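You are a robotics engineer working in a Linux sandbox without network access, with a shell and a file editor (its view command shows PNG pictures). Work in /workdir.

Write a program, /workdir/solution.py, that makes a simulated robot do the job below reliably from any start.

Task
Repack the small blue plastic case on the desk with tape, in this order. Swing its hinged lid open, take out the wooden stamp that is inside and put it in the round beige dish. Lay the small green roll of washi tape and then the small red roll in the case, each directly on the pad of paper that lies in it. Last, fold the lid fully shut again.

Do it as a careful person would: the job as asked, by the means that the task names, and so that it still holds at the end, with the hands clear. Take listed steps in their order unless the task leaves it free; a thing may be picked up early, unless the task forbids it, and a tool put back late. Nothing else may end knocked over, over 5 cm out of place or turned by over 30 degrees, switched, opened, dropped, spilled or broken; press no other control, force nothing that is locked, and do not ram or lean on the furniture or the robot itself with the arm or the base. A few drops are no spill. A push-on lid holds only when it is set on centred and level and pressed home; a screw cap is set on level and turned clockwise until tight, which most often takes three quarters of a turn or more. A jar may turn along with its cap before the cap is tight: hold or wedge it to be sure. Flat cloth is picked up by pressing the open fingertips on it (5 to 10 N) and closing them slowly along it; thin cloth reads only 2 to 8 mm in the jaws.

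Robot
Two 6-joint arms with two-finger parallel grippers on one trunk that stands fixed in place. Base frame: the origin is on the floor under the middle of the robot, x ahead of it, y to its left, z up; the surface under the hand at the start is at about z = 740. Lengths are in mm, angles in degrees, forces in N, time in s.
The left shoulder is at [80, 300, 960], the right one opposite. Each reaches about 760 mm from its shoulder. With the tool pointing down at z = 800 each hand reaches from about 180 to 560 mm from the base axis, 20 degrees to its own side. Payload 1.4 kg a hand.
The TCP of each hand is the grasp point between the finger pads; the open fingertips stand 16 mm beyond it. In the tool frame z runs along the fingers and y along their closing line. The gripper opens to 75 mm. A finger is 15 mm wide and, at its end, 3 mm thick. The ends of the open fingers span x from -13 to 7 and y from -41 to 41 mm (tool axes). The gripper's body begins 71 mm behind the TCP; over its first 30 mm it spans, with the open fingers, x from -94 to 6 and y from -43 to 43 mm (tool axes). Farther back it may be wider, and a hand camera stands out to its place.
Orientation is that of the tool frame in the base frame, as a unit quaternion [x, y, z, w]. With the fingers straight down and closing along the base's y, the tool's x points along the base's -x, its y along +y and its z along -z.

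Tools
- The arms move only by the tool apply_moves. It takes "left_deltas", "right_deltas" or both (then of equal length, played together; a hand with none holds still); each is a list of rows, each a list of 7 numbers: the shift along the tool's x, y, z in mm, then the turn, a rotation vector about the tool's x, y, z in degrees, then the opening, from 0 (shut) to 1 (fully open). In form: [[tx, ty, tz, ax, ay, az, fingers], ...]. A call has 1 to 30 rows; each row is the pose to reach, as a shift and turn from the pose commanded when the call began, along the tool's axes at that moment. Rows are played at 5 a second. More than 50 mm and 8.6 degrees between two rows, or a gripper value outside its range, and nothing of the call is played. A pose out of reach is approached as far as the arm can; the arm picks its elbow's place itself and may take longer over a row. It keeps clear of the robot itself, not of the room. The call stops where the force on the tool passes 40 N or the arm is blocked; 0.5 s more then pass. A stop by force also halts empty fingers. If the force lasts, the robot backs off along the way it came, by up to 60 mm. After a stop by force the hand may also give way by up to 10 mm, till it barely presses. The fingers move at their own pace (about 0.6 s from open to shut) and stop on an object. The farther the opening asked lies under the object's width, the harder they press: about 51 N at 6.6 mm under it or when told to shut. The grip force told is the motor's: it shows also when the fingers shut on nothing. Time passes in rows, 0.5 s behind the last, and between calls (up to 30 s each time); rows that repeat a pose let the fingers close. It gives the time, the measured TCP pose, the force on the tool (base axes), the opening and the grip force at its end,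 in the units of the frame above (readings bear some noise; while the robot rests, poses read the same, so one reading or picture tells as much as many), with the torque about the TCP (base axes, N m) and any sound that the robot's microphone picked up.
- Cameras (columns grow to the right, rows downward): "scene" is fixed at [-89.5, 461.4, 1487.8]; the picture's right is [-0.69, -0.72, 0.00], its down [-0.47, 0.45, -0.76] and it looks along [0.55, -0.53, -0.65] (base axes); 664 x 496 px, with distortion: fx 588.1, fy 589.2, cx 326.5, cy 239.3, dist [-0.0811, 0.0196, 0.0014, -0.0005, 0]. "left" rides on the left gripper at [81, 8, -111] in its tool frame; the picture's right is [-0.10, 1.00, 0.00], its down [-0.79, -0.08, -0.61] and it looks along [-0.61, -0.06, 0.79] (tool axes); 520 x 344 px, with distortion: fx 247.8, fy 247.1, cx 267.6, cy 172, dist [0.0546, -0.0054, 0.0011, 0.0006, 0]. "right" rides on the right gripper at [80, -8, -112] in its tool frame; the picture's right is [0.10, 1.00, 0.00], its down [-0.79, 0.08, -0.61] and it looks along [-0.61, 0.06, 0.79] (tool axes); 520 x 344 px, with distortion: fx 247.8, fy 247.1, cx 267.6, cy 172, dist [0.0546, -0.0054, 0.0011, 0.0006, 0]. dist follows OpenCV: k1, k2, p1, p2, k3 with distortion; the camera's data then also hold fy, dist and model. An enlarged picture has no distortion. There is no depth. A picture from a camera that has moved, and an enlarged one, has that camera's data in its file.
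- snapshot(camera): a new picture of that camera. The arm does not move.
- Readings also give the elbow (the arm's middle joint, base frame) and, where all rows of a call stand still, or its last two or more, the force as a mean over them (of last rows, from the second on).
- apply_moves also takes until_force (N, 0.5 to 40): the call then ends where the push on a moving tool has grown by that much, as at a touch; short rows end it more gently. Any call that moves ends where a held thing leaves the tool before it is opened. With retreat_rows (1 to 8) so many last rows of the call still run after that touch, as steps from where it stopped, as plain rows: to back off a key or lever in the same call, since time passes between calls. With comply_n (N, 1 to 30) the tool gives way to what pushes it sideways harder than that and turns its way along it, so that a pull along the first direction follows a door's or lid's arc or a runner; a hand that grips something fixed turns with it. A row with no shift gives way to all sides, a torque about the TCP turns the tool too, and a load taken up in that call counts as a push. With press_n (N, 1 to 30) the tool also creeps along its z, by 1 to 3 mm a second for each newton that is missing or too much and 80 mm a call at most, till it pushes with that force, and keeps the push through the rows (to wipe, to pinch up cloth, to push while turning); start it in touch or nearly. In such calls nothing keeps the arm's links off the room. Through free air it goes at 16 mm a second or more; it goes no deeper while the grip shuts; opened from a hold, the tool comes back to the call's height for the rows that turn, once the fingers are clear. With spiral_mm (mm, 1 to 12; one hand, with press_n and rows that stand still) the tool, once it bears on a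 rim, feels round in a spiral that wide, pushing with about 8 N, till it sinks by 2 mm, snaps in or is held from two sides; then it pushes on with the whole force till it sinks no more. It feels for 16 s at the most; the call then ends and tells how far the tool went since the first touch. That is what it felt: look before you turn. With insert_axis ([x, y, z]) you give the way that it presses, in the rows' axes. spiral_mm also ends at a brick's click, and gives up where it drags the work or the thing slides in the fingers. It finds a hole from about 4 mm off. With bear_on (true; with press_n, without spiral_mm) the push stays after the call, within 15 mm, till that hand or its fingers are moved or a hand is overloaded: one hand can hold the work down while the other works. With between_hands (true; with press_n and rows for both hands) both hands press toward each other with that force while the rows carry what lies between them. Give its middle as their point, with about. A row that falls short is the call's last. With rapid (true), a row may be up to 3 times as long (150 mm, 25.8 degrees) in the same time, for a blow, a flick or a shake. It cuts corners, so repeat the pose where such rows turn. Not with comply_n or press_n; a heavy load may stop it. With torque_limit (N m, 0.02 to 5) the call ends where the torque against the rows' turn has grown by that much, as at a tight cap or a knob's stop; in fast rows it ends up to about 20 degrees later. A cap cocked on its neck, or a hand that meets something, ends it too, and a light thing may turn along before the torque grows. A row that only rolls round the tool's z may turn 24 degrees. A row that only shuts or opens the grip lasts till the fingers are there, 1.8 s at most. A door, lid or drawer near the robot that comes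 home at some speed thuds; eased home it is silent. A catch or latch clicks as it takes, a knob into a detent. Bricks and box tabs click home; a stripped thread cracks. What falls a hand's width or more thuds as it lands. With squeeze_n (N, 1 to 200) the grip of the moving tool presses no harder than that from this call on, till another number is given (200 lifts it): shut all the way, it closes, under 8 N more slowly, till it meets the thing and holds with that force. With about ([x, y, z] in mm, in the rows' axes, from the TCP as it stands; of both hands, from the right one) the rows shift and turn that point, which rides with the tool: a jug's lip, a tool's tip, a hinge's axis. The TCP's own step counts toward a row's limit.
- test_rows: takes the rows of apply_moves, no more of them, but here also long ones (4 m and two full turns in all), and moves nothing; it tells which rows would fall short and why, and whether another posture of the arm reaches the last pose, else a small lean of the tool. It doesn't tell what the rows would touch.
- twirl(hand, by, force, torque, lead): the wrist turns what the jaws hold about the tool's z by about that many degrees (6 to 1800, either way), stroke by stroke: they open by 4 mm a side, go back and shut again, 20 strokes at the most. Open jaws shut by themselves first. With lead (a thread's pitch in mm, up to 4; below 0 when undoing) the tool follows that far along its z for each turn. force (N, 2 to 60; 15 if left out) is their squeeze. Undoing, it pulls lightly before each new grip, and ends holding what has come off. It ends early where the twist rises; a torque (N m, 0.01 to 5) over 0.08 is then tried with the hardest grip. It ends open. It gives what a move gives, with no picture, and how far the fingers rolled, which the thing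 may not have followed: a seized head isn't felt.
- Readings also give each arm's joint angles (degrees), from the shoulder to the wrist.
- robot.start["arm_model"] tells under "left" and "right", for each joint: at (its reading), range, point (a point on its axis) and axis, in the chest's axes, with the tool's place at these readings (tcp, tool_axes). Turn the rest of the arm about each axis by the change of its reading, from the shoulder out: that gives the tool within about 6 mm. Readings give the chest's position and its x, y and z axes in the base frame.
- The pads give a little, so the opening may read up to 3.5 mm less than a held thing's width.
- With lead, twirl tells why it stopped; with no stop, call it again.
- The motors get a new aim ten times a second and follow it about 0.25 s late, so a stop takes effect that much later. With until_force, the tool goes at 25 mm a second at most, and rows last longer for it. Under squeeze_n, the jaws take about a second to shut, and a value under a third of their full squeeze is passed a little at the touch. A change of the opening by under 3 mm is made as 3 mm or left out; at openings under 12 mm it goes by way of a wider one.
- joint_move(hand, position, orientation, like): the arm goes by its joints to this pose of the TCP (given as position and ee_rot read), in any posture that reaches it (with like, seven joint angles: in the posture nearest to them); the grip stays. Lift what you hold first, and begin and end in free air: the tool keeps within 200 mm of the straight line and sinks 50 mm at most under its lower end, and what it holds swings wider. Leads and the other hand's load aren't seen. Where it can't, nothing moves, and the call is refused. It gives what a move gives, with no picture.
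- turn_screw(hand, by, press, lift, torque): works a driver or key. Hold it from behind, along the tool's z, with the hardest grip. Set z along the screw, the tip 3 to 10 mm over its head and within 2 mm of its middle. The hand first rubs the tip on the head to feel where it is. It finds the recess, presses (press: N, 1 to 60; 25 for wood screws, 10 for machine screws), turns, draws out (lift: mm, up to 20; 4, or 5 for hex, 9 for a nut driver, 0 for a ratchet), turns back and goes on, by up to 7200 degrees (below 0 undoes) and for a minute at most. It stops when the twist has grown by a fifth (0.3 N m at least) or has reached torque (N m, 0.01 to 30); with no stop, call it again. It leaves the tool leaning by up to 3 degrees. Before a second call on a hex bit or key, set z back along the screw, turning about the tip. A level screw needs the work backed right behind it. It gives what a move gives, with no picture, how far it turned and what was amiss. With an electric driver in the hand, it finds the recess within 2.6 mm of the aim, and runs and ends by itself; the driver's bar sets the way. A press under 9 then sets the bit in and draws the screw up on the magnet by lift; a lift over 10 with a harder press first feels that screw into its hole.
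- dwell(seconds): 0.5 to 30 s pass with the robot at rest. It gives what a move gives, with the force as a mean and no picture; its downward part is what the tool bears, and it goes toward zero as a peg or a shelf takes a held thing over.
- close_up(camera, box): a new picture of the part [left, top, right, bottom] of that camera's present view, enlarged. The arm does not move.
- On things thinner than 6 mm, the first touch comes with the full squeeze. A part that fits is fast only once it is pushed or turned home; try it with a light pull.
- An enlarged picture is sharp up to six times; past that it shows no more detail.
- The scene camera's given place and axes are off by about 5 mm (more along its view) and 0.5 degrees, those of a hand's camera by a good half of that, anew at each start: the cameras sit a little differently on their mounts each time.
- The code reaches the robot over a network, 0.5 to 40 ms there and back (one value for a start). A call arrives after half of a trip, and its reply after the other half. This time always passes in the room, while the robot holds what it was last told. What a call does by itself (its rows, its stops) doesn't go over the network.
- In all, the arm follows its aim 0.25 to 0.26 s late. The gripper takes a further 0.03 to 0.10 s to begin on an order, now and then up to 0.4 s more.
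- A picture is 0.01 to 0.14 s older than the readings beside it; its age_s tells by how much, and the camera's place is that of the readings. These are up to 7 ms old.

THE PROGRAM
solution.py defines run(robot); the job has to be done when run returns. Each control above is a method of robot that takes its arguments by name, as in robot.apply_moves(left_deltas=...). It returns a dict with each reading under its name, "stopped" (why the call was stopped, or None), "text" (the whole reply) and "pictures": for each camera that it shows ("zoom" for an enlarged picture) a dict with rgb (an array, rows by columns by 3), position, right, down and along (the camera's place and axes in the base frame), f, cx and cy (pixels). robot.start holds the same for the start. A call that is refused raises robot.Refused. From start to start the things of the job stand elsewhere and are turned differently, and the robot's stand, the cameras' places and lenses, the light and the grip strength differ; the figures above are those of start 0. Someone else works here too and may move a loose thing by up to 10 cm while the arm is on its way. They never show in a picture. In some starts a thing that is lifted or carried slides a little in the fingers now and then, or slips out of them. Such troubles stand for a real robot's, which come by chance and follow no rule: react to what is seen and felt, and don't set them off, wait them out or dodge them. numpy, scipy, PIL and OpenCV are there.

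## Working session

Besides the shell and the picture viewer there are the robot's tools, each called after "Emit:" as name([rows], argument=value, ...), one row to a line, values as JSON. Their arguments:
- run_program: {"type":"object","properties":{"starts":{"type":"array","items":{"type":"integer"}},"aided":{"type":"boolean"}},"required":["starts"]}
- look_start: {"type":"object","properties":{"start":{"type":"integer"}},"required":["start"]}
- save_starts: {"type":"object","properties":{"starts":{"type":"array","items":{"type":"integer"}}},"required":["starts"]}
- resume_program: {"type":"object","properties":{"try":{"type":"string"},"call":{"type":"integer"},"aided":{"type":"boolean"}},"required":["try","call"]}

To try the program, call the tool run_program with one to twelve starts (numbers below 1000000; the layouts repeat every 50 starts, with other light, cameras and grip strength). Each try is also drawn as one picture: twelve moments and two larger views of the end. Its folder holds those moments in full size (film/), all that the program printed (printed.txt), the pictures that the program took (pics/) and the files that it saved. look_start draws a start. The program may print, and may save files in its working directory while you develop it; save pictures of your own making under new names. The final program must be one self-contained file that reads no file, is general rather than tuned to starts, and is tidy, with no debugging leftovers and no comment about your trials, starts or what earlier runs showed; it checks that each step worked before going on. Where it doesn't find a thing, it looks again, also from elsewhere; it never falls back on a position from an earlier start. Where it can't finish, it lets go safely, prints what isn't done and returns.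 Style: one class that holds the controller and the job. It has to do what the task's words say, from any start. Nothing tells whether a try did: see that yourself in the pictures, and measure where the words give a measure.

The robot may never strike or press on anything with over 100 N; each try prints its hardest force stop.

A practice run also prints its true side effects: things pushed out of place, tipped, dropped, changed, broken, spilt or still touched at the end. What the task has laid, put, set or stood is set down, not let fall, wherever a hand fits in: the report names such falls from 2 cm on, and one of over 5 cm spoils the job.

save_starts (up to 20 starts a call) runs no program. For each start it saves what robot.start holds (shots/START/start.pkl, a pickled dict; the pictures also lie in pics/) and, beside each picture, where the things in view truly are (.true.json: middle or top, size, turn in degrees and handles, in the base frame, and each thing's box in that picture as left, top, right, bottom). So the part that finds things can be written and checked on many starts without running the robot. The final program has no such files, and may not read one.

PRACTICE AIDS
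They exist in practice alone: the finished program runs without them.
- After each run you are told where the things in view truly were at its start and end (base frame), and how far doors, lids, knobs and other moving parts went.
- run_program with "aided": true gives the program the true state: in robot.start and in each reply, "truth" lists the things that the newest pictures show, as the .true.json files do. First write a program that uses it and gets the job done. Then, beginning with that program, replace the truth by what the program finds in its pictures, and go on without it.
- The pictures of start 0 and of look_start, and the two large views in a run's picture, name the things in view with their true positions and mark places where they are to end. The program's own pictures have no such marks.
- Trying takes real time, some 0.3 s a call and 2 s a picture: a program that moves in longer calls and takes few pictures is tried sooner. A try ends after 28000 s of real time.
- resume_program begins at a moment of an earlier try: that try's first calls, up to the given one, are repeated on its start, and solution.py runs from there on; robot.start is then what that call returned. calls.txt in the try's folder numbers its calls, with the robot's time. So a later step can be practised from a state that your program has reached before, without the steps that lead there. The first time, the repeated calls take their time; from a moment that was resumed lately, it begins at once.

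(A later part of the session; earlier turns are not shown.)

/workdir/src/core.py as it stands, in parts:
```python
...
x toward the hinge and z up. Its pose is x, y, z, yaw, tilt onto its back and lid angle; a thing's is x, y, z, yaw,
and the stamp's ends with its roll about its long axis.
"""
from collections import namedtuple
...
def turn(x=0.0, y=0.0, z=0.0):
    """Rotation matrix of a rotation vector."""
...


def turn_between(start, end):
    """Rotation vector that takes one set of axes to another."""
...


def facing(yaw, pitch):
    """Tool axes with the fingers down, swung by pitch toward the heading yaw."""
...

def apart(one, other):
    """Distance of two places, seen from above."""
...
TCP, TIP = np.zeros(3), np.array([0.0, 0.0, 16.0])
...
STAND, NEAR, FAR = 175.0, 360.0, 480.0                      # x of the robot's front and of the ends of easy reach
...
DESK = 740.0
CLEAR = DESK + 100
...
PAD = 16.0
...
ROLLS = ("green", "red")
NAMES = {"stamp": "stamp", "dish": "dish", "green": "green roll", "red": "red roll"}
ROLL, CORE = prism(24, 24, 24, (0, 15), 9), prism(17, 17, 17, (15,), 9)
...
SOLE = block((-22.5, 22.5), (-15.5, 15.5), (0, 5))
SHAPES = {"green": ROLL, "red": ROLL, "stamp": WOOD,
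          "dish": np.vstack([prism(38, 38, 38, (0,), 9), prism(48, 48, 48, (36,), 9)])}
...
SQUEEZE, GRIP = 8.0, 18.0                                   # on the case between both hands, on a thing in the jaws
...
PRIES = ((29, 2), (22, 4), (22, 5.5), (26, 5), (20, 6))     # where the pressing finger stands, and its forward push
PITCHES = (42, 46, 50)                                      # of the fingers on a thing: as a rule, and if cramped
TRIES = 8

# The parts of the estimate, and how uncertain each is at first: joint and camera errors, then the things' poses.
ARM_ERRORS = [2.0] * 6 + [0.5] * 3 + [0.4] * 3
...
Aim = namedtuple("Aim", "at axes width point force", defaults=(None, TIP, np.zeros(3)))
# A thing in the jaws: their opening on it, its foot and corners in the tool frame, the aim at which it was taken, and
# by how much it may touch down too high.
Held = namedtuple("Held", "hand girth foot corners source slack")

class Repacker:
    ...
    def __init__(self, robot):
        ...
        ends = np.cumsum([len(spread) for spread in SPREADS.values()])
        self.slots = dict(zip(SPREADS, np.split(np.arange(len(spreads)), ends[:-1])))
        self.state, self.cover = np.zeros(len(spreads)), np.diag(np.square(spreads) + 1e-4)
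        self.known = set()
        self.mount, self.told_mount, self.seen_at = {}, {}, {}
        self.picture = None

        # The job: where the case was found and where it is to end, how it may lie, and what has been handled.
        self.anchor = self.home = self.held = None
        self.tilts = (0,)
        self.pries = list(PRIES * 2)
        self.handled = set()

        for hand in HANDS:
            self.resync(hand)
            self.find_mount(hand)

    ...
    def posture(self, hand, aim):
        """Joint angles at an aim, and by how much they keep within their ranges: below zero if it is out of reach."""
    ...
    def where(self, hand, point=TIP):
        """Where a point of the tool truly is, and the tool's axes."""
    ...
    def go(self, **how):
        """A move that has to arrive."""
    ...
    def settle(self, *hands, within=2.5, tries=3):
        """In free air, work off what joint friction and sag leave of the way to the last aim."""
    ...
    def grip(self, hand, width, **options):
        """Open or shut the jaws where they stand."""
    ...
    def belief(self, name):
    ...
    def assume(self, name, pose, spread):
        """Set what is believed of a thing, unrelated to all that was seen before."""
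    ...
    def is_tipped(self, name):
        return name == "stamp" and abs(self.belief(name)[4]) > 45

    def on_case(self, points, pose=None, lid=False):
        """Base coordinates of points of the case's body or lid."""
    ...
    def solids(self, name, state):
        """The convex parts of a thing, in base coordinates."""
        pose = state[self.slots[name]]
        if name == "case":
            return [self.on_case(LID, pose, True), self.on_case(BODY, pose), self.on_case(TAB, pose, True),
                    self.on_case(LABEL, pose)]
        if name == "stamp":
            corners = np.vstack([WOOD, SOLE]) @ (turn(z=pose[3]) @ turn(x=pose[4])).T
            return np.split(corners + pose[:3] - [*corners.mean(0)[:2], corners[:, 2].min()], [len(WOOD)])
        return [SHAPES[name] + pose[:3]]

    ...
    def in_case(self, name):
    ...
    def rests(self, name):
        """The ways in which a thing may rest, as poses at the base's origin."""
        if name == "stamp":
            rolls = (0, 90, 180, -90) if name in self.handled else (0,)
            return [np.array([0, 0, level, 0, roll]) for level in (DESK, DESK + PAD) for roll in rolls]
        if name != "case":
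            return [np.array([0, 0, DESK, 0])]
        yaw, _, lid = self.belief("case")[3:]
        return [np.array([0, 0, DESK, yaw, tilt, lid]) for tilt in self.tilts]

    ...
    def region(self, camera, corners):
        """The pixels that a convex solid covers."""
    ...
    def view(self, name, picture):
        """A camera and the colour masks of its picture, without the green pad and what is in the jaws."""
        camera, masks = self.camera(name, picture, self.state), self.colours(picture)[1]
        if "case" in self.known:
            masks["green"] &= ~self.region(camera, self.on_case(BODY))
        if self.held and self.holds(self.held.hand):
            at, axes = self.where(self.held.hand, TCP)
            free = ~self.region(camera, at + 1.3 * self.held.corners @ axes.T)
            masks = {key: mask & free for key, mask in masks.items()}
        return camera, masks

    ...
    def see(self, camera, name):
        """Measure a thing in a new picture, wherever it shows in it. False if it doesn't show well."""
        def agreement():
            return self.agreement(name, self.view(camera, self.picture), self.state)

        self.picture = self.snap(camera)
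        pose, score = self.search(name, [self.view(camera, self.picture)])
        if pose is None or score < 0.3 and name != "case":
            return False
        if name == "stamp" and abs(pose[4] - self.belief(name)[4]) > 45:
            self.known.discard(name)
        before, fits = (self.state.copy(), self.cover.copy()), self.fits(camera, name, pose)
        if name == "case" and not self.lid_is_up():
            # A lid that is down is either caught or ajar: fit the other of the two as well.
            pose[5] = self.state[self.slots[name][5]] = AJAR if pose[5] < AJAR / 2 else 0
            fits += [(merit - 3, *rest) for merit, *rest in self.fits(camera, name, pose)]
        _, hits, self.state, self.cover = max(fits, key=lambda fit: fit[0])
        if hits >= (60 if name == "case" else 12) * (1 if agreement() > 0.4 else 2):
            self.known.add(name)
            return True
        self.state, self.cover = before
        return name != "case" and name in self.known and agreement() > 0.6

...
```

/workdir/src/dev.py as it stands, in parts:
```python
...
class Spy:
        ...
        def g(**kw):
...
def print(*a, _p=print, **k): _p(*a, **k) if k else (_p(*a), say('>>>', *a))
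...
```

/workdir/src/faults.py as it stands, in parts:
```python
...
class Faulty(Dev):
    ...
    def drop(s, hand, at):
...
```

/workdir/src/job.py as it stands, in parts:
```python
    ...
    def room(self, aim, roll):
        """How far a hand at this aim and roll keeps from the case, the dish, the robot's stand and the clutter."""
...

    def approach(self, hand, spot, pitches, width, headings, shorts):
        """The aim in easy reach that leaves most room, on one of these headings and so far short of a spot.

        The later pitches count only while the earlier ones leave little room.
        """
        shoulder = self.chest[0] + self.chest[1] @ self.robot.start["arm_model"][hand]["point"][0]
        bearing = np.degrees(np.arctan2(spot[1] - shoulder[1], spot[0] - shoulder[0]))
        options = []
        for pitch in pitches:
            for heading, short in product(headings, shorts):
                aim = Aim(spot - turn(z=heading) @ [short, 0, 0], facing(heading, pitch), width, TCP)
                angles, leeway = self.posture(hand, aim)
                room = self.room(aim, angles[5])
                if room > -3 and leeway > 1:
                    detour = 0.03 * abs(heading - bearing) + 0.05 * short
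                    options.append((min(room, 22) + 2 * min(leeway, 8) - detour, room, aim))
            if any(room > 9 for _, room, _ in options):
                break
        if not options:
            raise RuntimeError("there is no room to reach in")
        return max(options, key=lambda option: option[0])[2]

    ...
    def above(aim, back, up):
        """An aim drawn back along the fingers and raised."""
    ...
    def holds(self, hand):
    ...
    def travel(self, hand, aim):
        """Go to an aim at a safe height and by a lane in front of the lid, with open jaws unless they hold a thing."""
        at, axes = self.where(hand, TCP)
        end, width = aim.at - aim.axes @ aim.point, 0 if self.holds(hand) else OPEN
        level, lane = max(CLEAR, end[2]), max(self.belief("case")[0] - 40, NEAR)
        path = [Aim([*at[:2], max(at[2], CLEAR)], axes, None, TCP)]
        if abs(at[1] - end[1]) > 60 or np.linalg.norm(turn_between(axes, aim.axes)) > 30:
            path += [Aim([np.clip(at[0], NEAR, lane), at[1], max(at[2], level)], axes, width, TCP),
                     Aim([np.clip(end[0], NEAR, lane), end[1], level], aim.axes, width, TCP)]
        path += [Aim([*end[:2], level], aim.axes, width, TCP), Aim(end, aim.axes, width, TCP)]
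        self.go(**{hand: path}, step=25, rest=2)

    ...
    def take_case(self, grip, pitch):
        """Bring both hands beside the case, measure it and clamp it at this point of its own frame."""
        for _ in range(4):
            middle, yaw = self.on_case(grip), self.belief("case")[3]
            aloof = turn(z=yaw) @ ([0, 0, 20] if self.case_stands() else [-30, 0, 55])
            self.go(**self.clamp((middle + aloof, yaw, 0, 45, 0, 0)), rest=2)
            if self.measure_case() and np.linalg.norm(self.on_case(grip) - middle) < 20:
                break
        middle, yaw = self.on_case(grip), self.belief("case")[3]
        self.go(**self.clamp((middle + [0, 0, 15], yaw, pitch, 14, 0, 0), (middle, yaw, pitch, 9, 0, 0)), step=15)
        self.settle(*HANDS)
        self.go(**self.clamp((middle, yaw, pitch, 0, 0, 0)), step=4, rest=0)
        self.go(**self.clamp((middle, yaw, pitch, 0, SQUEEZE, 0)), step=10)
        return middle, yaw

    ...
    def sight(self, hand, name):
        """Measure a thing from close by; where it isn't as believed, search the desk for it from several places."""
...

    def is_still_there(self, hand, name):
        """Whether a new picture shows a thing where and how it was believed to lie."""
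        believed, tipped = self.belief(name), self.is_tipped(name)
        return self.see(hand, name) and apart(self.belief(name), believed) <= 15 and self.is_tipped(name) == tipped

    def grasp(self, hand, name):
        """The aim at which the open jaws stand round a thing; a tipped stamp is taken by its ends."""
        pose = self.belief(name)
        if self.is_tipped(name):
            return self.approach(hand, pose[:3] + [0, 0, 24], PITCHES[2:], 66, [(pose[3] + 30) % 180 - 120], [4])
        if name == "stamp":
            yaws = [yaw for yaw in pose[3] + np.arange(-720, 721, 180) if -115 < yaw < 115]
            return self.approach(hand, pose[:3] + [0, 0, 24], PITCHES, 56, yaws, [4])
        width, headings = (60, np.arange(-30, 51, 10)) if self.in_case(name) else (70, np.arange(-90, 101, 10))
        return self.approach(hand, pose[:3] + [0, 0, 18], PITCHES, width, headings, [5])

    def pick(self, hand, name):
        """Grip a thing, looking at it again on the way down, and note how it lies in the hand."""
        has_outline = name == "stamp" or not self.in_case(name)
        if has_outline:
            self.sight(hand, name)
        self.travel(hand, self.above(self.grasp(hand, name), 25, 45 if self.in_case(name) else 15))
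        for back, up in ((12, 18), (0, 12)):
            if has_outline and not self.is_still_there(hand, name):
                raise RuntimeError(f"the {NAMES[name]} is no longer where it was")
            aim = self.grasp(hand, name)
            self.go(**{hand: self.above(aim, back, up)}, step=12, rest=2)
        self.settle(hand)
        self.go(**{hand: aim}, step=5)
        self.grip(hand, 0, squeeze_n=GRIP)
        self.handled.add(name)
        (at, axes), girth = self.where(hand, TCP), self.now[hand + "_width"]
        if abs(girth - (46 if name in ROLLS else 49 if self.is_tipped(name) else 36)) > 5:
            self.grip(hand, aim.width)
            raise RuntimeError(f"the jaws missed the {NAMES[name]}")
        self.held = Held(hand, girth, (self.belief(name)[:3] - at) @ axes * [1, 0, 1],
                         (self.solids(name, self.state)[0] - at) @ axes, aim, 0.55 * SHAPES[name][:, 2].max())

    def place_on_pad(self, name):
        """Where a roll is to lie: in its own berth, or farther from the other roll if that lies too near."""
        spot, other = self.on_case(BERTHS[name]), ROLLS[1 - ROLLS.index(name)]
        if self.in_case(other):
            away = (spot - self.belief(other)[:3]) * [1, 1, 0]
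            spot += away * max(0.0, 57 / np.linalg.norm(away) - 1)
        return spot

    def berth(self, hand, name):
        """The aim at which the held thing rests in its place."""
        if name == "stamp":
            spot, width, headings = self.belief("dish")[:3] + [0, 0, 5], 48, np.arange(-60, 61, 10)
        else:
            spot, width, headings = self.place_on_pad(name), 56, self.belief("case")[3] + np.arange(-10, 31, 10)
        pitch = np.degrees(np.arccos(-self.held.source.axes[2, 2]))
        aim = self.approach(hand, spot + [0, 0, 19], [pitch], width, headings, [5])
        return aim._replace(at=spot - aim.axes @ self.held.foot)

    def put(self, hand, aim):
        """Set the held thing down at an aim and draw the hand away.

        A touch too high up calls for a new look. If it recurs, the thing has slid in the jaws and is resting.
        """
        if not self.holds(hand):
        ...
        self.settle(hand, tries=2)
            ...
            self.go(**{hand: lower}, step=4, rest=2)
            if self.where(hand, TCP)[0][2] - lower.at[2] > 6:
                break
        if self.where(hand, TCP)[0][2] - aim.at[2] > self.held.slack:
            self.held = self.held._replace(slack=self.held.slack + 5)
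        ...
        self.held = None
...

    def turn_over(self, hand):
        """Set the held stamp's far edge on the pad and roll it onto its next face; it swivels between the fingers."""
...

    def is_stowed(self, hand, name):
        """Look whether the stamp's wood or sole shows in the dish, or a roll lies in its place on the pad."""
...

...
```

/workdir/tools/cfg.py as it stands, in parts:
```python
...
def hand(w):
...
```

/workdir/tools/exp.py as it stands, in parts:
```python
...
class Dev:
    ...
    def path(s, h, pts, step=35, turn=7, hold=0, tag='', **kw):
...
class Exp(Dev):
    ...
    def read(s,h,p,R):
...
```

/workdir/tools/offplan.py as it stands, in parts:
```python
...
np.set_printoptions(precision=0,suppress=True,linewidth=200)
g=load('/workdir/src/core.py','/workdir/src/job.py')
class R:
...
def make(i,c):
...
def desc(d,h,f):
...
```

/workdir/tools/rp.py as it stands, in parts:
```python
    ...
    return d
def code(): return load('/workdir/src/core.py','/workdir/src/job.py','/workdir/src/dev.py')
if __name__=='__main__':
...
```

```bash
cd /workdir && python - <<'E'
def sub(p, pairs):
    s=open(p).read()
    for a,b in pairs:
        assert s.count(a)==1,(a,s.count(a)); s=s.replace(a,b)
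    open(p,'w').write(s)
sub('src/core.py',[
("""and the stamp's ends with its roll about its long axis.
""","""and the stamp's ends with the number of the way it lies.
"""),
("""SHAPES = {"green": ROLL""","""# The stamp on its sole, on an end, on a side and on its back; on an end or a side, its sole faces along its yaw.
LIES = (np.eye(3), turn(y=-90), turn(y=-90) @ turn(z=90), turn(y=180) @ turn(z=90))
SHAPES = {"green": ROLL"""),
("""        return name == "stamp" and abs(self.belief(name)[4]) > 45
""","""        return name == "stamp" and self.belief(name)[4] > 0.5
"""),
("""(turn(z=pose[3]) @ turn(x=pose[4])).T""","""(turn(z=pose[3]) @ LIES[round(pose[4])]).T"""),
("""            rolls = (0, 90, 180, -90) if name in self.handled else (0,)
            return [np.array([0, 0, level, 0, roll]) for level in (DESK, DESK + PAD) for roll in rolls]
""","""            ways = [(0, 0)]
            if name in self.handled:
                ways = [*product((0, 90), (0, 3)), *product((0, 90, 180, -90), (1, 2))]
            return [np.array([0, 0, level, *way]) for level in (DESK, DESK + PAD) for way in ways]
"""),
("""abs(pose[4] - self.belief(name)[4]) > 45:""","""(np.abs(pose - self.belief(name))[3:] > [45, 0.5]).any():"""),
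("""        \"\"\"A camera and the colour masks of its picture, without the green pad and what is in the jaws.\"\"\"
""","""        \"\"\"A camera and the colour masks of its picture, less what only looks alike and what is in the jaws.\"\"\"
"""),
("""        if self.held and self.holds(self.held.hand):
""","""        if "dish" in self.known and "stamp" in self.handled:
            masks["stamp"] &= ~self.region(camera, self.belief("dish")[:3] + 1.1 * SHAPES["dish"])
        if self.held and self.holds(self.held.hand):
"""),
("""PITCHES = (42, 46, 50)                                      # of the fingers on a thing: as a rule, and if cramped
""","""PITCHES = (42, 46, 50)                                      # of the fingers on a thing: as a rule, and if cramped
STEEP = (34, 26, 18, 10)                                    # and where none of those fits
PIVOT = np.array([0.0, 0.0, 5.0])                           # about this point of the tool a held thing swivels
"""),
("""# A thing in the jaws: their opening on it, its foot and corners in the tool frame, the aim at which it was taken, and
# by how much it may touch down too high.
Held = namedtuple("Held", "hand girth foot corners source slack")""",
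"""# A thing in the jaws: their opening on it, its foot and corners in the tool frame, the aim and pitch at which it was
# taken, and by how much it may touch down too high.
Held = namedtuple("Held", "hand girth foot corners source pitch slack")"""),
])
s=open('src/job.py').read()
a=s.index('    def is_still_there'); b=s.index('    def place_on_pad')
s=s[:a]+'''    def is_still_there(self, hand, name):
        """Whether a new picture shows a thing where it was believed to be."""
        believed = self.belief(name)
        return self.see(hand, name) and apart(self.belief(name), believed) <= 15

    def grasp(self, hand, name, like=None):
        """The aim at which the open jaws stand round a thing; the stamp is best taken along its yaw."""
        pose, corners = self.belief(name), np.vstack(self.solids(name, self.state))
        if name in ROLLS:
            width, headings = (60, np.arange(-30, 51, 10)) if self.in_case(name) else (70, np.arange(-90, 101, 10))
            return self.approach(hand, pose[:3] + [0, 0, 18], PITCHES, width, headings, [5], like)
        spot = pose[:3] + [0, 0, 0.8 * np.ptp(corners[:, 2])]
        for pitches, quarter in product((PITCHES[self.is_tipped(name):], STEEP), (0, 180, -90, 90)):
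            heading = (pose[3] + quarter + 180) % 360 - 180
            width = min(np.ptp(corners @ turn(z=heading)[:, 1]) + 20, 66)
            with suppress(RuntimeError):
                return self.approach(hand, spot, pitches, width, [heading] * (abs(heading) < 120), [4], like)
        raise RuntimeError("there is no room to take the stamp")

    def pick(self, hand, name):
        """Grip a thing, looking at it again on the way down, and note how it lies in the hand."""
        has_outline = name == "stamp" or not self.in_case(name)
        if has_outline:
            self.sight(hand, name)
        aim = self.grasp(hand, name)
        self.travel(hand, self.above(aim, 25, 45 if self.in_case(name) else 15))
        for back, up in ((12, 18), (0, 12)):
            if has_outline and not self.is_still_there(hand, name):
                raise RuntimeError(f"the {NAMES[name]} is no longer where it was")
            aim = self.grasp(hand, name, aim)
            self.go(**{hand: self.above(aim, back, up)}, step=12, rest=2)
        self.settle(hand)
        self.go(**{hand: aim}, step=5)
        self.grip(hand, 0, squeeze_n=GRIP)
        self.handled.add(name)
        (at, axes), girth = self.where(hand, TCP), self.now[hand + "_width"]
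        corners = np.vstack(self.solids(name, self.state))
        if not -6 < girth - np.ptp(corners @ aim.axes[:, 1]) < 3:
            self.grip(hand, aim.width)
            raise RuntimeError(f"the jaws missed the {NAMES[name]}")
        self.held = Held(hand, girth, (self.belief(name)[:3] - at) @ axes * [1, 0, 1], (corners - at) @ axes, aim,
                         round(np.degrees(np.arccos(-aim.axes[2, 2]))), 0.55 * np.ptp(corners[:, 2]))

'''+s[b:]
a=s.index('    def turn_over'); b=s.index('    def is_stowed')
s=s[:a]+'''    def shift_stamp(self, hand):
        """Set the held stamp on the pad, to take it anew.

        If it is tipped and the grip allows, it lands nose down and is rolled over its far edge onto its next face.
        """
        yaw, pitch = self.belief("case")[3] - 90, self.held.pitch
        angles = np.linspace(pitch - 8, 90, 4) if self.is_tipped("stamp") and pitch in PITCHES else [0]
        level = (self.held.corners - PIVOT) @ facing(0, pitch).T
        arc = [turn(z=yaw) @ turn(y=angle) @ [-level[:, 0].max(), 0, -level[:, 2].min()] for angle in angles]
        edge = self.on_case([-8, 36, PAD]) - arc[0] * [1, 1, 0]
        aim, *rolling = (Aim(edge + point, facing(yaw, pitch - angles[0]), 66, PIVOT) for point in arc)
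        self.travel(hand, self.above(aim, 15, 50))
        self.put(hand, aim, rolling)
        self.known.discard("stamp")

'''+s[b:]
open('src/job.py','w').write(s)
sub('src/job.py',[
("""    def approach(self, hand, spot, pitches, width, headings, shorts):""","""    def approach(self, hand, spot, pitches, width, headings, shorts, like=None):"""),
("""        The later pitches count only while the earlier ones leave little room.
""","""        The later pitches count only while the earlier ones leave little room. It keeps near an aim that it is like.
"""),
("""                angles, leeway = self.posture(hand, aim)
""","""                if like and np.linalg.norm(turn_between(like.axes, aim.axes)) > 25:
                    continue
                angles, leeway = self.posture(hand, aim)
"""),
("""        pitch = np.degrees(np.arccos(-self.held.source.axes[2, 2]))
        aim = self.approach(hand, spot + [0, 0, 19], [pitch], width, headings, [5])
""","""        aim = self.approach(hand, spot + [0, 0, 19], [self.held.pitch], width, headings, [5])
"""),
("""    def put(self, hand, aim):
        \"\"\"Set the held thing down at an aim and draw the hand away.
""","""    def put(self, hand, aim, rolling=()):
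        \"\"\"Set the held thing down at an aim, lead it through any aims that roll it on, and draw the hand away.
"""),
("""self.where(hand, TCP)[0][2] - lower.at[2] > 6""","""self.where(hand, aim.point)[0][2] - lower.at[2] > 6"""),
("""self.where(hand, TCP)[0][2] - aim.at[2] > self.held.slack""","""self.where(hand, aim.point)[0][2] - aim.at[2] > self.held.slack"""),
("""        self.held = None
        self.grip(hand, aim.width)
""","""        if rolling:
            self.go(**{hand: [onward._replace(width=None) for onward in rolling]}, step=3)
        self.held = None
        self.grip(hand, aim.width)
"""),
("""        for _ in range(4):
            if self.is_tipped(name):
                self.turn_over(hand)
                self.pick(hand, name)
""","""        for _ in range(5):
            if name == "stamp" and (self.is_tipped(name) or self.held.girth > 42 or self.held.pitch in STEEP):
                self.shift_stamp(hand)
                self.pick(hand, name)
"""),
])
s=open('src/dev.py').read().replace('turn_over','shift_stamp'); open('src/dev.py','w').write(s)
E
sed -i "s/,0,a,9)/,0,a,42,9)/" tools/offplan.py; python - <<'E'
import sys; sys.path.insert(0,'/workdir/tools')
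from offplan import *
for c in [(510,-30),(460,-30),(510,20),(410,70)]:
    d=make(0,c); cx=min(max(480,c[0]-30),c[0]-5); d.assume('case',[cx,c[1],740,0,0,92],[1]*6)
    for lie,yaw in ((1,180),(2,-90),(3,0),(0,0)):
        d.assume('stamp',[cx-8,c[1]+20,756,yaw,lie],[1]*5)
        a=d.grasp('left','stamp'); co=np.vstack(d.solids('stamp',d.state))
        d.held=g['Held']('left',35,0,(co-a.at)@a.axes,a,round(np.degrees(np.arccos(-a.axes[2,2]))),9)
        out=[]
        def show(a):
            an,m=d.posture('left',a); out.append(f'{(a.at-d.belief("case")[:3])[1:]} m{m:.0f} r{d.room(a,an[5]):.0f}')
        d.travel=lambda h,a:show(a); d.put=lambda h,a,r:[show(x) for x in (a,*r[-1:],d.above(a,20,65))]
        de=desc(d,'left',lambda:a); d.shift_stamp('left'); print(c,lie,de,*out)
E
```

```text
Traceback (most recent call last):
  File "<stdin>", line 7, in <module>
  File "<string>", line 1189, in grasp
TypeError: slice indices must be integers or None or have an __index__ method
```

```bash
cd /workdir && sed -i 's/product((PITCHES\[self.is_tipped(name):\], STEEP)/product((PITCHES[::-1] if self.is_tipped(name) else PITCHES, STEEP)/' src/job.py && cat > tools/rollplan.py <<'E'
import sys; sys.path.insert(0,'/workdir/tools')
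from offplan import *
for c in [(510,-30),(460,-30),(410,70)]:
    d=make(0,c); cx=min(max(480,c[0]-30),c[0]-5); d.assume('case',[cx,c[1],740,0,0,92],[1]*6)
    for lie,yaw in ((1,180),(2,-90),(3,0),(0,0)):
        d.assume('stamp',[cx-8,c[1]+20,756,yaw,lie],[1]*5)
        a=d.grasp('left','stamp'); co=np.vstack(d.solids('stamp',d.state))
        d.held=g['Held']('left',35,0,(co-a.at)@a.axes,a,round(np.degrees(np.arccos(-a.axes[2,2]))),9)
        out=[]
        def show(a):
            an,m=d.posture('left',a); out.append(f'{(a.at-d.belief("case")[:3])[1:]} m{m:.0f} r{d.room(a,an[5]):.0f}')
        d.travel=lambda h,a:show(a); d.put=lambda h,a,r:[show(x) for x in (a,*r[-1:],d.above(a,20,65))]
        de=desc(d,'left',lambda:a); d.shift_stamp('left'); print(c,lie,de,*out)
E
python tools/rollplan.py
```

```text
Traceback (most recent call last):
  File "/workdir/tools/rollplan.py", line 7, in <module>
    a=d.grasp('left','stamp'); co=np.vstack(d.solids('stamp',d.state))
  File "<string>", line 1193, in grasp
TypeError: can't multiply sequence by non-int of type 'numpy.bool'
```

```bash
cd /workdir && python - <<'E'
s=open('src/job.py').read()
a=s.index('        for pitches, quarter in product('); b=s.index('        raise RuntimeError("there is no room to take the stamp")')
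s=s[:a]+'''        headings = (pose[3] + [0, 180, -90, 90] + 180) % 360 - 180
        for pitches, heading in product((PITCHES[::-1] if self.is_tipped(name) else PITCHES, STEEP),
                                        headings[np.abs(headings) < 120]):
            width = min(np.ptp(corners @ turn(z=heading)[:, 1]) + 20, 66)
            with suppress(RuntimeError):
                return self.approach(hand, spot, pitches, width, [heading], [4], like)
'''+s[b:]
open('src/job.py','w').write(s)
E
python tools/rollplan.py
```

```text
(510, -30) 1 h   0 p50 r 17 m 55 [ 38. 118.] m6 r18 [36. 53.] m22 r16 [13. 31.] m11 r10 [ 39. 138.] m-99 r19
(510, -30) 2 h -90 p46 r 10 m 48 [ 38. 111.] m10 r18 [36. 46.] m23 r14 [14. 32.] m11 r10 [ 39. 130.] m-2 r19
(510, -30) 3 h   0 p42 r  6 m 61 [ 38. 108.] m11 r18 [36. 43.] m23 r14 [12. 35.] m9 r10 [ 39. 128.] m1 r19
(510, -30) 0 h   0 p42 r 10 m 61 [46. 97.] m51 r17 [36. 36.] m51 r8 [ 49. 116.] m51 r18
(460, -30) 1 h   0 p50 r 17 m 54 [ 38. 118.] m17 r18 [36. 53.] m29 r16 [13. 31.] m28 r10 [ 39. 138.] m12 r19
(460, -30) 2 h -90 p46 r 10 m 49 [ 38. 111.] m19 r18 [36. 46.] m31 r14 [14. 32.] m29 r10 [ 39. 130.] m14 r19
(460, -30) 3 h   0 p42 r  6 m 59 [ 38. 108.] m19 r18 [36. 43.] m31 r14 [12. 35.] m28 r10 [ 39. 128.] m15 r19
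(460, -30) 0 h   0 p42 r 10 m 59 [46. 97.] m52 r17 [36. 36.] m52 r8 [ 49. 116.] m51 r18
(410, 70) 1 h   0 p50 r 17 m 38 [ 38. 118.] m35 r18 [36. 53.] m47 r16 [13. 31.] m49 r10 [ 39. 138.] m31 r19
(410, 70) 2 h -90 p46 r 10 m 45 [ 38. 111.] m36 r18 [36. 46.] m48 r14 [14. 32.] m49 r10 [ 39. 130.] m32 r19
(410, 70) 3 h   0 p42 r  6 m 44 [ 38. 108.] m37 r18 [36. 43.] m49 r14 [12. 35.] m49 r10 [ 39. 128.] m33 r19
(410, 70) 0 h   0 p42 r 10 m 44 [46. 97.] m48 r17 [36. 36.] m49 r8 [ 49. 116.] m48 r18
```

```bash
cd /workdir && python - <<'E'
def sub(p, pairs):
    s=open(p).read()
    for a,b in pairs:
        assert s.count(a)==1,(a,s.count(a)); s=s.replace(a,b)
    open(p,'w').write(s)
sub('src/job.py',[
("self.on_case([-8, 36, PAD])","self.on_case([-8, 38, PAD])"),
("""        level, lane = max(CLEAR, end[2]), max(self.belief("case")[0] - 40, NEAR)
        path = [Aim([*at[:2], max(at[2], CLEAR)], axes, None, TCP)]
""","""        clear = CLEAR + (max(np.linalg.norm(self.held.foot) - 24, 0) if self.holds(hand) else 0)
        level, lane = max(clear, end[2]), max(self.belief("case")[0] - 40, NEAR)
        path = [Aim([*at[:2], max(at[2], clear)], axes, None, TCP)]
"""),
])
E
cat > tools/drop.sh <<'E'
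#!/bin/bash
# drop.sh RUN N : stamp events after the fall
for d in /workdir/runs/$1*; do echo "## $(basename $d)"; sed -n '/INJECT\|held thing/,$p' $d/out.txt | grep -E "INJECT|see l stamp|spy stamp|>>>|shift_st|Error" | sed -E 's/ \[[-0-9inf\/ ]*\/[-0-9inf\/ ]*\]//; s/ +/ /g; s/\[ /[/g; s/\. / /g; s/\.\]/]/g; s/ \]/]/g; s/Trying to put the stamp in the dish//; s/see l stamp //; s/([0-9])\.[0-9]( |\])/\1\2/g' | cut -c1-110 | head -${2:-14}; done
E
chmod +x tools/drop.sh; cat src/core.py src/job.py src/dev.py src/faults2.py > solution.py; python -c "import solution"
```

```text
(no output)
```

Emit:
run_program(starts=[80,81,84,88], aided=true)

```text
start 80: the program ran to its end; ended at 449 s after 222 calls; force stops 0; side effects: rubber stamp tipped; picture: runs/057_start80/film.png
truly, at the start (base frame, mm): autumn leaves project case lid middle [459.0, 70.0, 798.0], turned to -0.0 degrees (shut 0.0, open 170.0); rubber stamp middle [460.0, 70.0, 771.0], turned -180.0 degrees; sorting dish middle [486.0, 293.0, 758.0], turned 167.0 degrees; washi tape middle [347.0, -57.0, 747.0], turned 153.0 degrees; paper pad middle [460.0, 70.0, 750.0], turned -90.0 degrees; washi tape middle [562.0, -211.0, 747.0], turned 57.0 degrees; class card middle [400.0, -330.0, 741.0], turned -180.0 degrees; sequin packet middle [536.0, 485.0, 875.0], turned 179.0 degrees; sequin packet middle [532.0, 487.0, 846.0], turned 180.0 degrees; sequin packet middle [536.0, 486.0, 817.0], turned 178.0 degrees; basket middle [535.0, 490.0, 802.0], turned -90.0 degrees; sequin packet middle [531.0, 493.0, 788.0], turned -179.0 degrees; stapler arm middle [635.0, 339.0, 781.0], turned to -0.0 degrees (shut 0.0, open 9.0); sequin packet middle [532.0, 489.0, 759.0], turned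 -178.0 degrees; coloured pencil middle [648.0, 214.0, 910.0], turned -176.0 degrees; coloured pencil middle [646.0, 198.0, 910.0], turned -117.0 degrees
truly, at the end (base frame, mm): autumn leaves project case lid middle [535.0, 65.0, 870.0], turned to 92.4 degrees (shut 0.0, open 170.0); rubber stamp middle [459.0, 110.0, 774.0], turned 178.0 degrees; sorting dish middle [486.0, 293.0, 758.0], turned 167.0 degrees; washi tape middle [347.0, -57.0, 747.0], turned 153.0 degrees; paper pad middle [469.0, 68.0, 750.0], turned -93.0 degrees; washi tape middle [562.0, -211.0, 747.0], turned 57.0 degrees; sequin packet middle [536.0, 485.0, 875.0], turned 179.0 degrees; sequin packet middle [532.0, 487.0, 846.0], turned 180.0 degrees; class card middle [400.0, -330.0, 741.0], turned -180.0 degrees; sequin packet middle [536.0, 486.0, 817.0], turned 178.0 degrees; basket middle [535.0, 490.0, 802.0], turned -90.0 degrees; sequin packet middle [531.0, 493.0, 788.0], turned -179.0 degrees; sequin packet middle [532.0, 489.0, 759.0], turned -178.0 degrees; stapler arm middle [635.0, 339.0, 781.0], turned to -0.0 degrees (shut 0.0, open 9.0); coloured pencil middle [648.0, 214.0, 910.0], turned -176.0 degrees; coloured pencil middle [646.0, 198.0, 910.0], turned -117.0 degrees
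truly, parts that move: autumn leaves project case lid turns from 0 (shut) to 170 (open) degrees: -0 at the start, -0 to 105.2 on the way, 92.4 at the end; stapler arm turns from 0 (shut) to 9 (open) degrees: -0 at the start, -0 to -0 on the way, -0 at the end
Trying to put the stamp in the dish: the jaws have lost what they held
Trying to put the stamp in the dish: the stamp is no longer where it was
Trying to put the stamp in the dish: the stamp is no longer where it was
Trying to put the stamp in the dish: the stamp is no longer where it was
Trying to put the stamp in the dish: the stamp is no longer where it was
Trying to put the stamp in the dish: the stamp is no longer where it was
Trying to put the stamp in the dish: the stamp is no longer where it was
Trying to put the stamp in the dish: the stamp is no longer where it was
Not done: put the stamp in the dish; lay the green roll in the case; lay the red roll in the case; shut the lid

start 81: the program ran to its end; ended at 548 s after 282 calls; force stops 0; side effects: rubber stamp tipped; picture: runs/057_start81/film.png
truly, at the start (base frame, mm): autumn leaves project case lid middle [459.0, -30.0, 798.0], turned to -0.0 degrees (shut 0.0, open 170.0); rubber stamp middle [460.0, -30.0, 771.0], turned -180.0 degrees; sorting dish middle [518.0, 143.0, 758.0], turned -87.0 degrees; washi tape middle [410.0, -187.0, 747.0], turned -107.0 degrees; paper pad middle [460.0, -30.0, 750.0], turned -90.0 degrees; washi tape middle [486.0, -247.0, 747.0], turned -21.0 degrees; sequin packet middle [536.0, 385.0, 875.0], turned 179.0 degrees; sequin packet middle [532.0, 387.0, 846.0], turned 180.0 degrees; sequin packet middle [536.0, 386.0, 817.0], turned 178.0 degrees; sequin packet middle [531.0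, 393.0, 788.0], turned -179.0 degrees; basket middle [535.0, 390.0, 802.0], turned -90.0 degrees; class card middle [400.0, -430.0, 741.0], turned -180.0 degrees; sequin packet middle [532.0, 389.0, 759.0], turned -178.0 degrees; stapler arm middle [635.0, 239.0, 781.0], turned to -0.0 degrees (shut 0.0, open 9.0); stapler middle [635.0, 240.0, 756.0], turned -100.0 degrees; gel pen middle [655.0, -209.0, 979.0], turned -31.0 degrees
truly, at the end (base frame, mm): autumn leaves project case lid middle [531.0, -27.0, 870.0], turned to 92.5 degrees (shut 0.0, open 170.0); rubber stamp middle [447.0, 21.0, 771.0], turned -176.0 degrees; sorting dish middle [522.0, 147.0, 758.0], turned -89.0 degrees; washi tape middle [410.0, -187.0, 747.0], turned -107.0 degrees; paper pad middle [465.0, -31.0, 750.0], turned -87.0 degrees; washi tape middle [486.0, -247.0, 747.0], turned -21.0 degrees; sequin packet middle [536.0, 385.0, 875.0], turned 179.0 degrees; sequin packet middle [532.0, 387.0, 846.0], turned 180.0 degrees; class card middle [400.0, -430.0, 741.0], turned -180.0 degrees; sequin packet middle [536.0, 386.0, 817.0], turned 178.0 degrees; basket middle [535.0, 390.0, 802.0], turned -90.0 degrees; sequin packet middle [531.0, 393.0, 788.0], turned -179.0 degrees; sequin packet middle [532.0, 389.0, 759.0], turned -178.0 degrees; gel pen middle [655.0, -209.0, 979.0], turned -31.0 degrees; stapler arm middle [635.0, 239.0, 781.0], turned to -0.0 degrees (shut 0.0, open 9.0); coloured pencil middle [648.0, 114.0, 910.0], turned -176.0 degrees
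truly, parts that move: autumn leaves project case lid turns from 0 (shut) to 170 (open) degrees: -0 at the start, -0 to 105.9 on the way, 92.5 at the end; stapler arm turns from 0 (shut) to 9 (open) degrees: -0 at the start, -0 to -0 on the way, -0 at the end
Trying to put the stamp in the dish: the jaws have lost what they held
Trying to put the stamp in the dish: the stamp is no longer where it was
Trying to put the stamp in the dish: the stamp is no longer where it was
Trying to put the stamp in the dish: the stamp is no longer where it was
Trying to put the stamp in the dish: the stamp is no longer where it was
Trying to put the stamp in the dish: the stamp is no longer where it was
Trying to put the stamp in the dish: the stamp is no longer where it was
Trying to put the stamp in the dish: the stamp is no longer where it was
Not done: put the stamp in the dish; lay the green roll in the case; lay the red roll in the case; shut the lid

start 84: the program ran to its end; ended at 342 s after 174 calls; force stops 0; side effects: rubber stamp tipped; rubber stamp was dropped, not set down; picture: runs/057_start84/film.png
truly, at the start (base frame, mm): autumn leaves project case lid middle [459.0, 70.0, 798.0], turned to -0.0 degrees (shut 0.0, open 170.0); rubber stamp middle [460.0, 70.0, 771.0], turned -180.0 degrees; sorting dish middle [530.0, 252.0, 758.0], turned -7.0 degrees; washi tape middle [409.0, -168.0, 747.0], turned -101.0 degrees; paper pad middle [460.0, 70.0, 750.0], turned -90.0 degrees; washi tape middle [525.0, -77.0, 747.0], turned -164.0 degrees; class card middle [400.0, -330.0, 741.0], turned -180.0 degrees; sequin packet middle [536.0, 485.0, 875.0], turned 179.0 degrees; sequin packet middle [532.0, 487.0, 846.0], turned 180.0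 degrees; sequin packet middle [536.0, 486.0, 817.0], turned 178.0 degrees; basket middle [535.0, 490.0, 802.0], turned -90.0 degrees; sequin packet middle [531.0, 493.0, 788.0], turned -179.0 degrees; stapler arm middle [635.0, 339.0, 781.0], turned to -0.0 degrees (shut 0.0, open 9.0); sequin packet middle [532.0, 489.0, 759.0], turned -178.0 degrees; coloured pencil middle [648.0, 214.0, 910.0], turned -176.0 degrees; coloured pencil middle [646.0, 198.0, 910.0], turned -117.0 degrees
truly, at the end (base frame, mm): autumn leaves project case lid middle [524.0, 69.0, 870.0], turned to 90.6 degrees (shut 0.0, open 170.0); rubber stamp middle [458.0, 122.0, 774.0], turned 174.0 degrees; sorting dish middle [530.0, 252.0, 758.0], turned -7.0 degrees; washi tape middle [409.0, -168.0, 747.0], turned -101.0 degrees; paper pad middle [461.0, 71.0, 750.0], turned -91.0 degrees; washi tape middle [525.0, -77.0, 747.0], turned -164.0 degrees; project case middle [450.0, 71.0, 768.0], turned -91.0 degrees; class card middle [400.0, -330.0, 741.0], turned -180.0 degrees; coloured pencil middle [646.0, 198.0, 910.0], turned -117.0 degrees; coloured pencil middle [648.0, 214.0, 910.0], turned -176.0 degrees; coloured pencil middle [658.0, 190.0, 910.0], turned -56.0 degrees; gem box middle [665.0, 35.0, 982.0], turned -90.0 degrees; gel pen middle [655.0, -109.0, 979.0], turned -31.0 degrees; pen cup middle [660.0, 205.0, 890.0], turned 180.0 degrees; gel pen middle [670.0, -218.0, 1006.0], turned 180.0 degrees; gel pen middle [667.0, -140.0, 1006.0], turned -177.0 degrees
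truly, parts that move: autumn leaves project case lid turns from 0 (shut) to 170 (open) degrees: -0 at the start, -0 to 105.5 on the way, 90.6 at the end; stapler arm turns from 0 (shut) to 9 (open) degrees: -0 at the start, -0 to -0 on the way, -0 at the end
Trying to put the stamp in the dish: the jaws have lost what they held
Trying to put the stamp in the dish: a pose was out of reach
Trying to put the stamp in the dish: a pose was out of reach
Trying to put the stamp in the dish: a pose was out of reach
Trying to put the stamp in the dish: a pose was out of reach
Trying to put the stamp in the dish: a pose was out of reach
Trying to put the stamp in the dish: a pose was out of reach
Trying to put the stamp in the dish: a pose was out of reach
Trying to clear the hands: a pose was out of reach
Trying to clear the hands: a pose was out of reach
Trying to clear the hands: a pose was out of reach
Trying to clear the hands: a pose was out of reach
Trying to clear the hands: a pose was out of reach
Trying to clear the hands: a pose was out of reach
Trying to clear the hands: a pose was out of reach
Trying to clear the hands: a pose was out of reach
Not done: put the stamp in the dish; lay the green roll in the case; lay the red roll in the case; shut the lid; clear the hands

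start 88: the program ran to its end; ended at 317 s after 154 calls; force stops 0; side effects: rubber stamp was dropped, not set down; picture: runs/057_start88/film.png
truly, at the start (base frame, mm): autumn leaves project case lid middle [509.0, -30.0, 798.0], turned to -0.0 degrees (shut 0.0, open 170.0); rubber stamp middle [510.0, -30.0, 771.0], turned -180.0 degrees; sorting dish middle [436.0, 157.0, 758.0], turned 98.0 degrees; washi tape middle [482.0, -201.0, 747.0], turned -166.0 degrees; paper pad middle [510.0, -30.0, 750.0], turned -90.0 degrees; washi tape middle [568.0, -251.0, 747.0], turned -69.0 degrees; class card middle [450.0, -430.0, 741.0], turned -180.0 degrees; sequin packet middle [586.0, 385.0, 875.0], turned 179.0 degrees; sequin packet middle [582.0, 387.0, 846.0], turned 180.0 degrees; sequin packet middle [586.0, 386.0, 817.0], turned 178.0 degrees; sequin packet middle [581.0, 393.0, 788.0], turned -179.0 degrees; basket middle [585.0, 390.0, 802.0], turned -90.0 degrees; sequin packet middle [582.0, 389.0, 759.0], turned -178.0 degrees; stapler arm middle [685.0, 239.0, 781.0], turned to -0.0 degrees (shut 0.0, open 9.0); project case middle [510.0, -30.0, 768.0], turned -90.0 degrees; stapler middle [685.0, 240.0, 756.0], turned -100.0 degrees
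truly, at the end (base frame, mm): autumn leaves project case lid middle [557.0, -28.0, 870.0], turned to 91.6 degrees (shut 0.0, open 170.0); rubber stamp middle [481.0, 90.0, 755.0], turned 170.0 degrees; sorting dish middle [436.0, 159.0, 758.0], turned 99.0 degrees; washi tape middle [482.0, -201.0, 747.0], turned -166.0 degrees; paper pad middle [493.0, -28.0, 750.0], turned -89.0 degrees; washi tape middle [568.0, -251.0, 747.0], turned -69.0 degrees; sequin packet middle [586.0, 385.0, 875.0], turned 179.0 degrees; sequin packet middle [582.0, 387.0, 846.0], turned 180.0 degrees; class card middle [450.0, -430.0, 741.0], turned -180.0 degrees; sequin packet middle [586.0, 386.0, 817.0], turned 178.0 degrees; basket middle [585.0, 390.0, 802.0], turned -90.0 degrees; sequin packet middle [581.0, 393.0, 788.0], turned -179.0 degrees; sequin packet middle [582.0, 389.0, 759.0], turned -178.0 degrees; stapler arm middle [685.0, 239.0, 781.0], turned to -0.0 degrees (shut 0.0, open 9.0); coloured pencil middle [698.0, 114.0, 910.0], turned -176.0 degrees; coloured pencil middle [696.0, 98.0, 910.0], turned -117.0 degrees
truly, parts that move: autumn leaves project case lid turns from 0 (shut) to 170 (open) degrees: -0 at the start, -0 to 105.1 on the way, 91.6 at the end; stapler arm turns from 0 (shut) to 9 (open) degrees: -0 at the start, -0 to -0 on the way, -0 at the end
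Trying to put the stamp in the dish: the jaws have lost what they held
Trying to put the stamp in the dish: the stamp is no longer where it was
Trying to put the stamp in the dish: the stamp is no longer where it was
Trying to put the stamp in the dish: the stamp is no longer where it was
Trying to put the stamp in the dish: the stamp is no longer where it was
Trying to put the stamp in the dish: the stamp is no longer where it was
Trying to put the stamp in the dish: the stamp is no longer where it was
Trying to put the stamp in the dish: the stamp is no longer where it was
Not done: put the stamp in the dish; lay the green roll in the case; lay the red roll in the case; shut the lid
```

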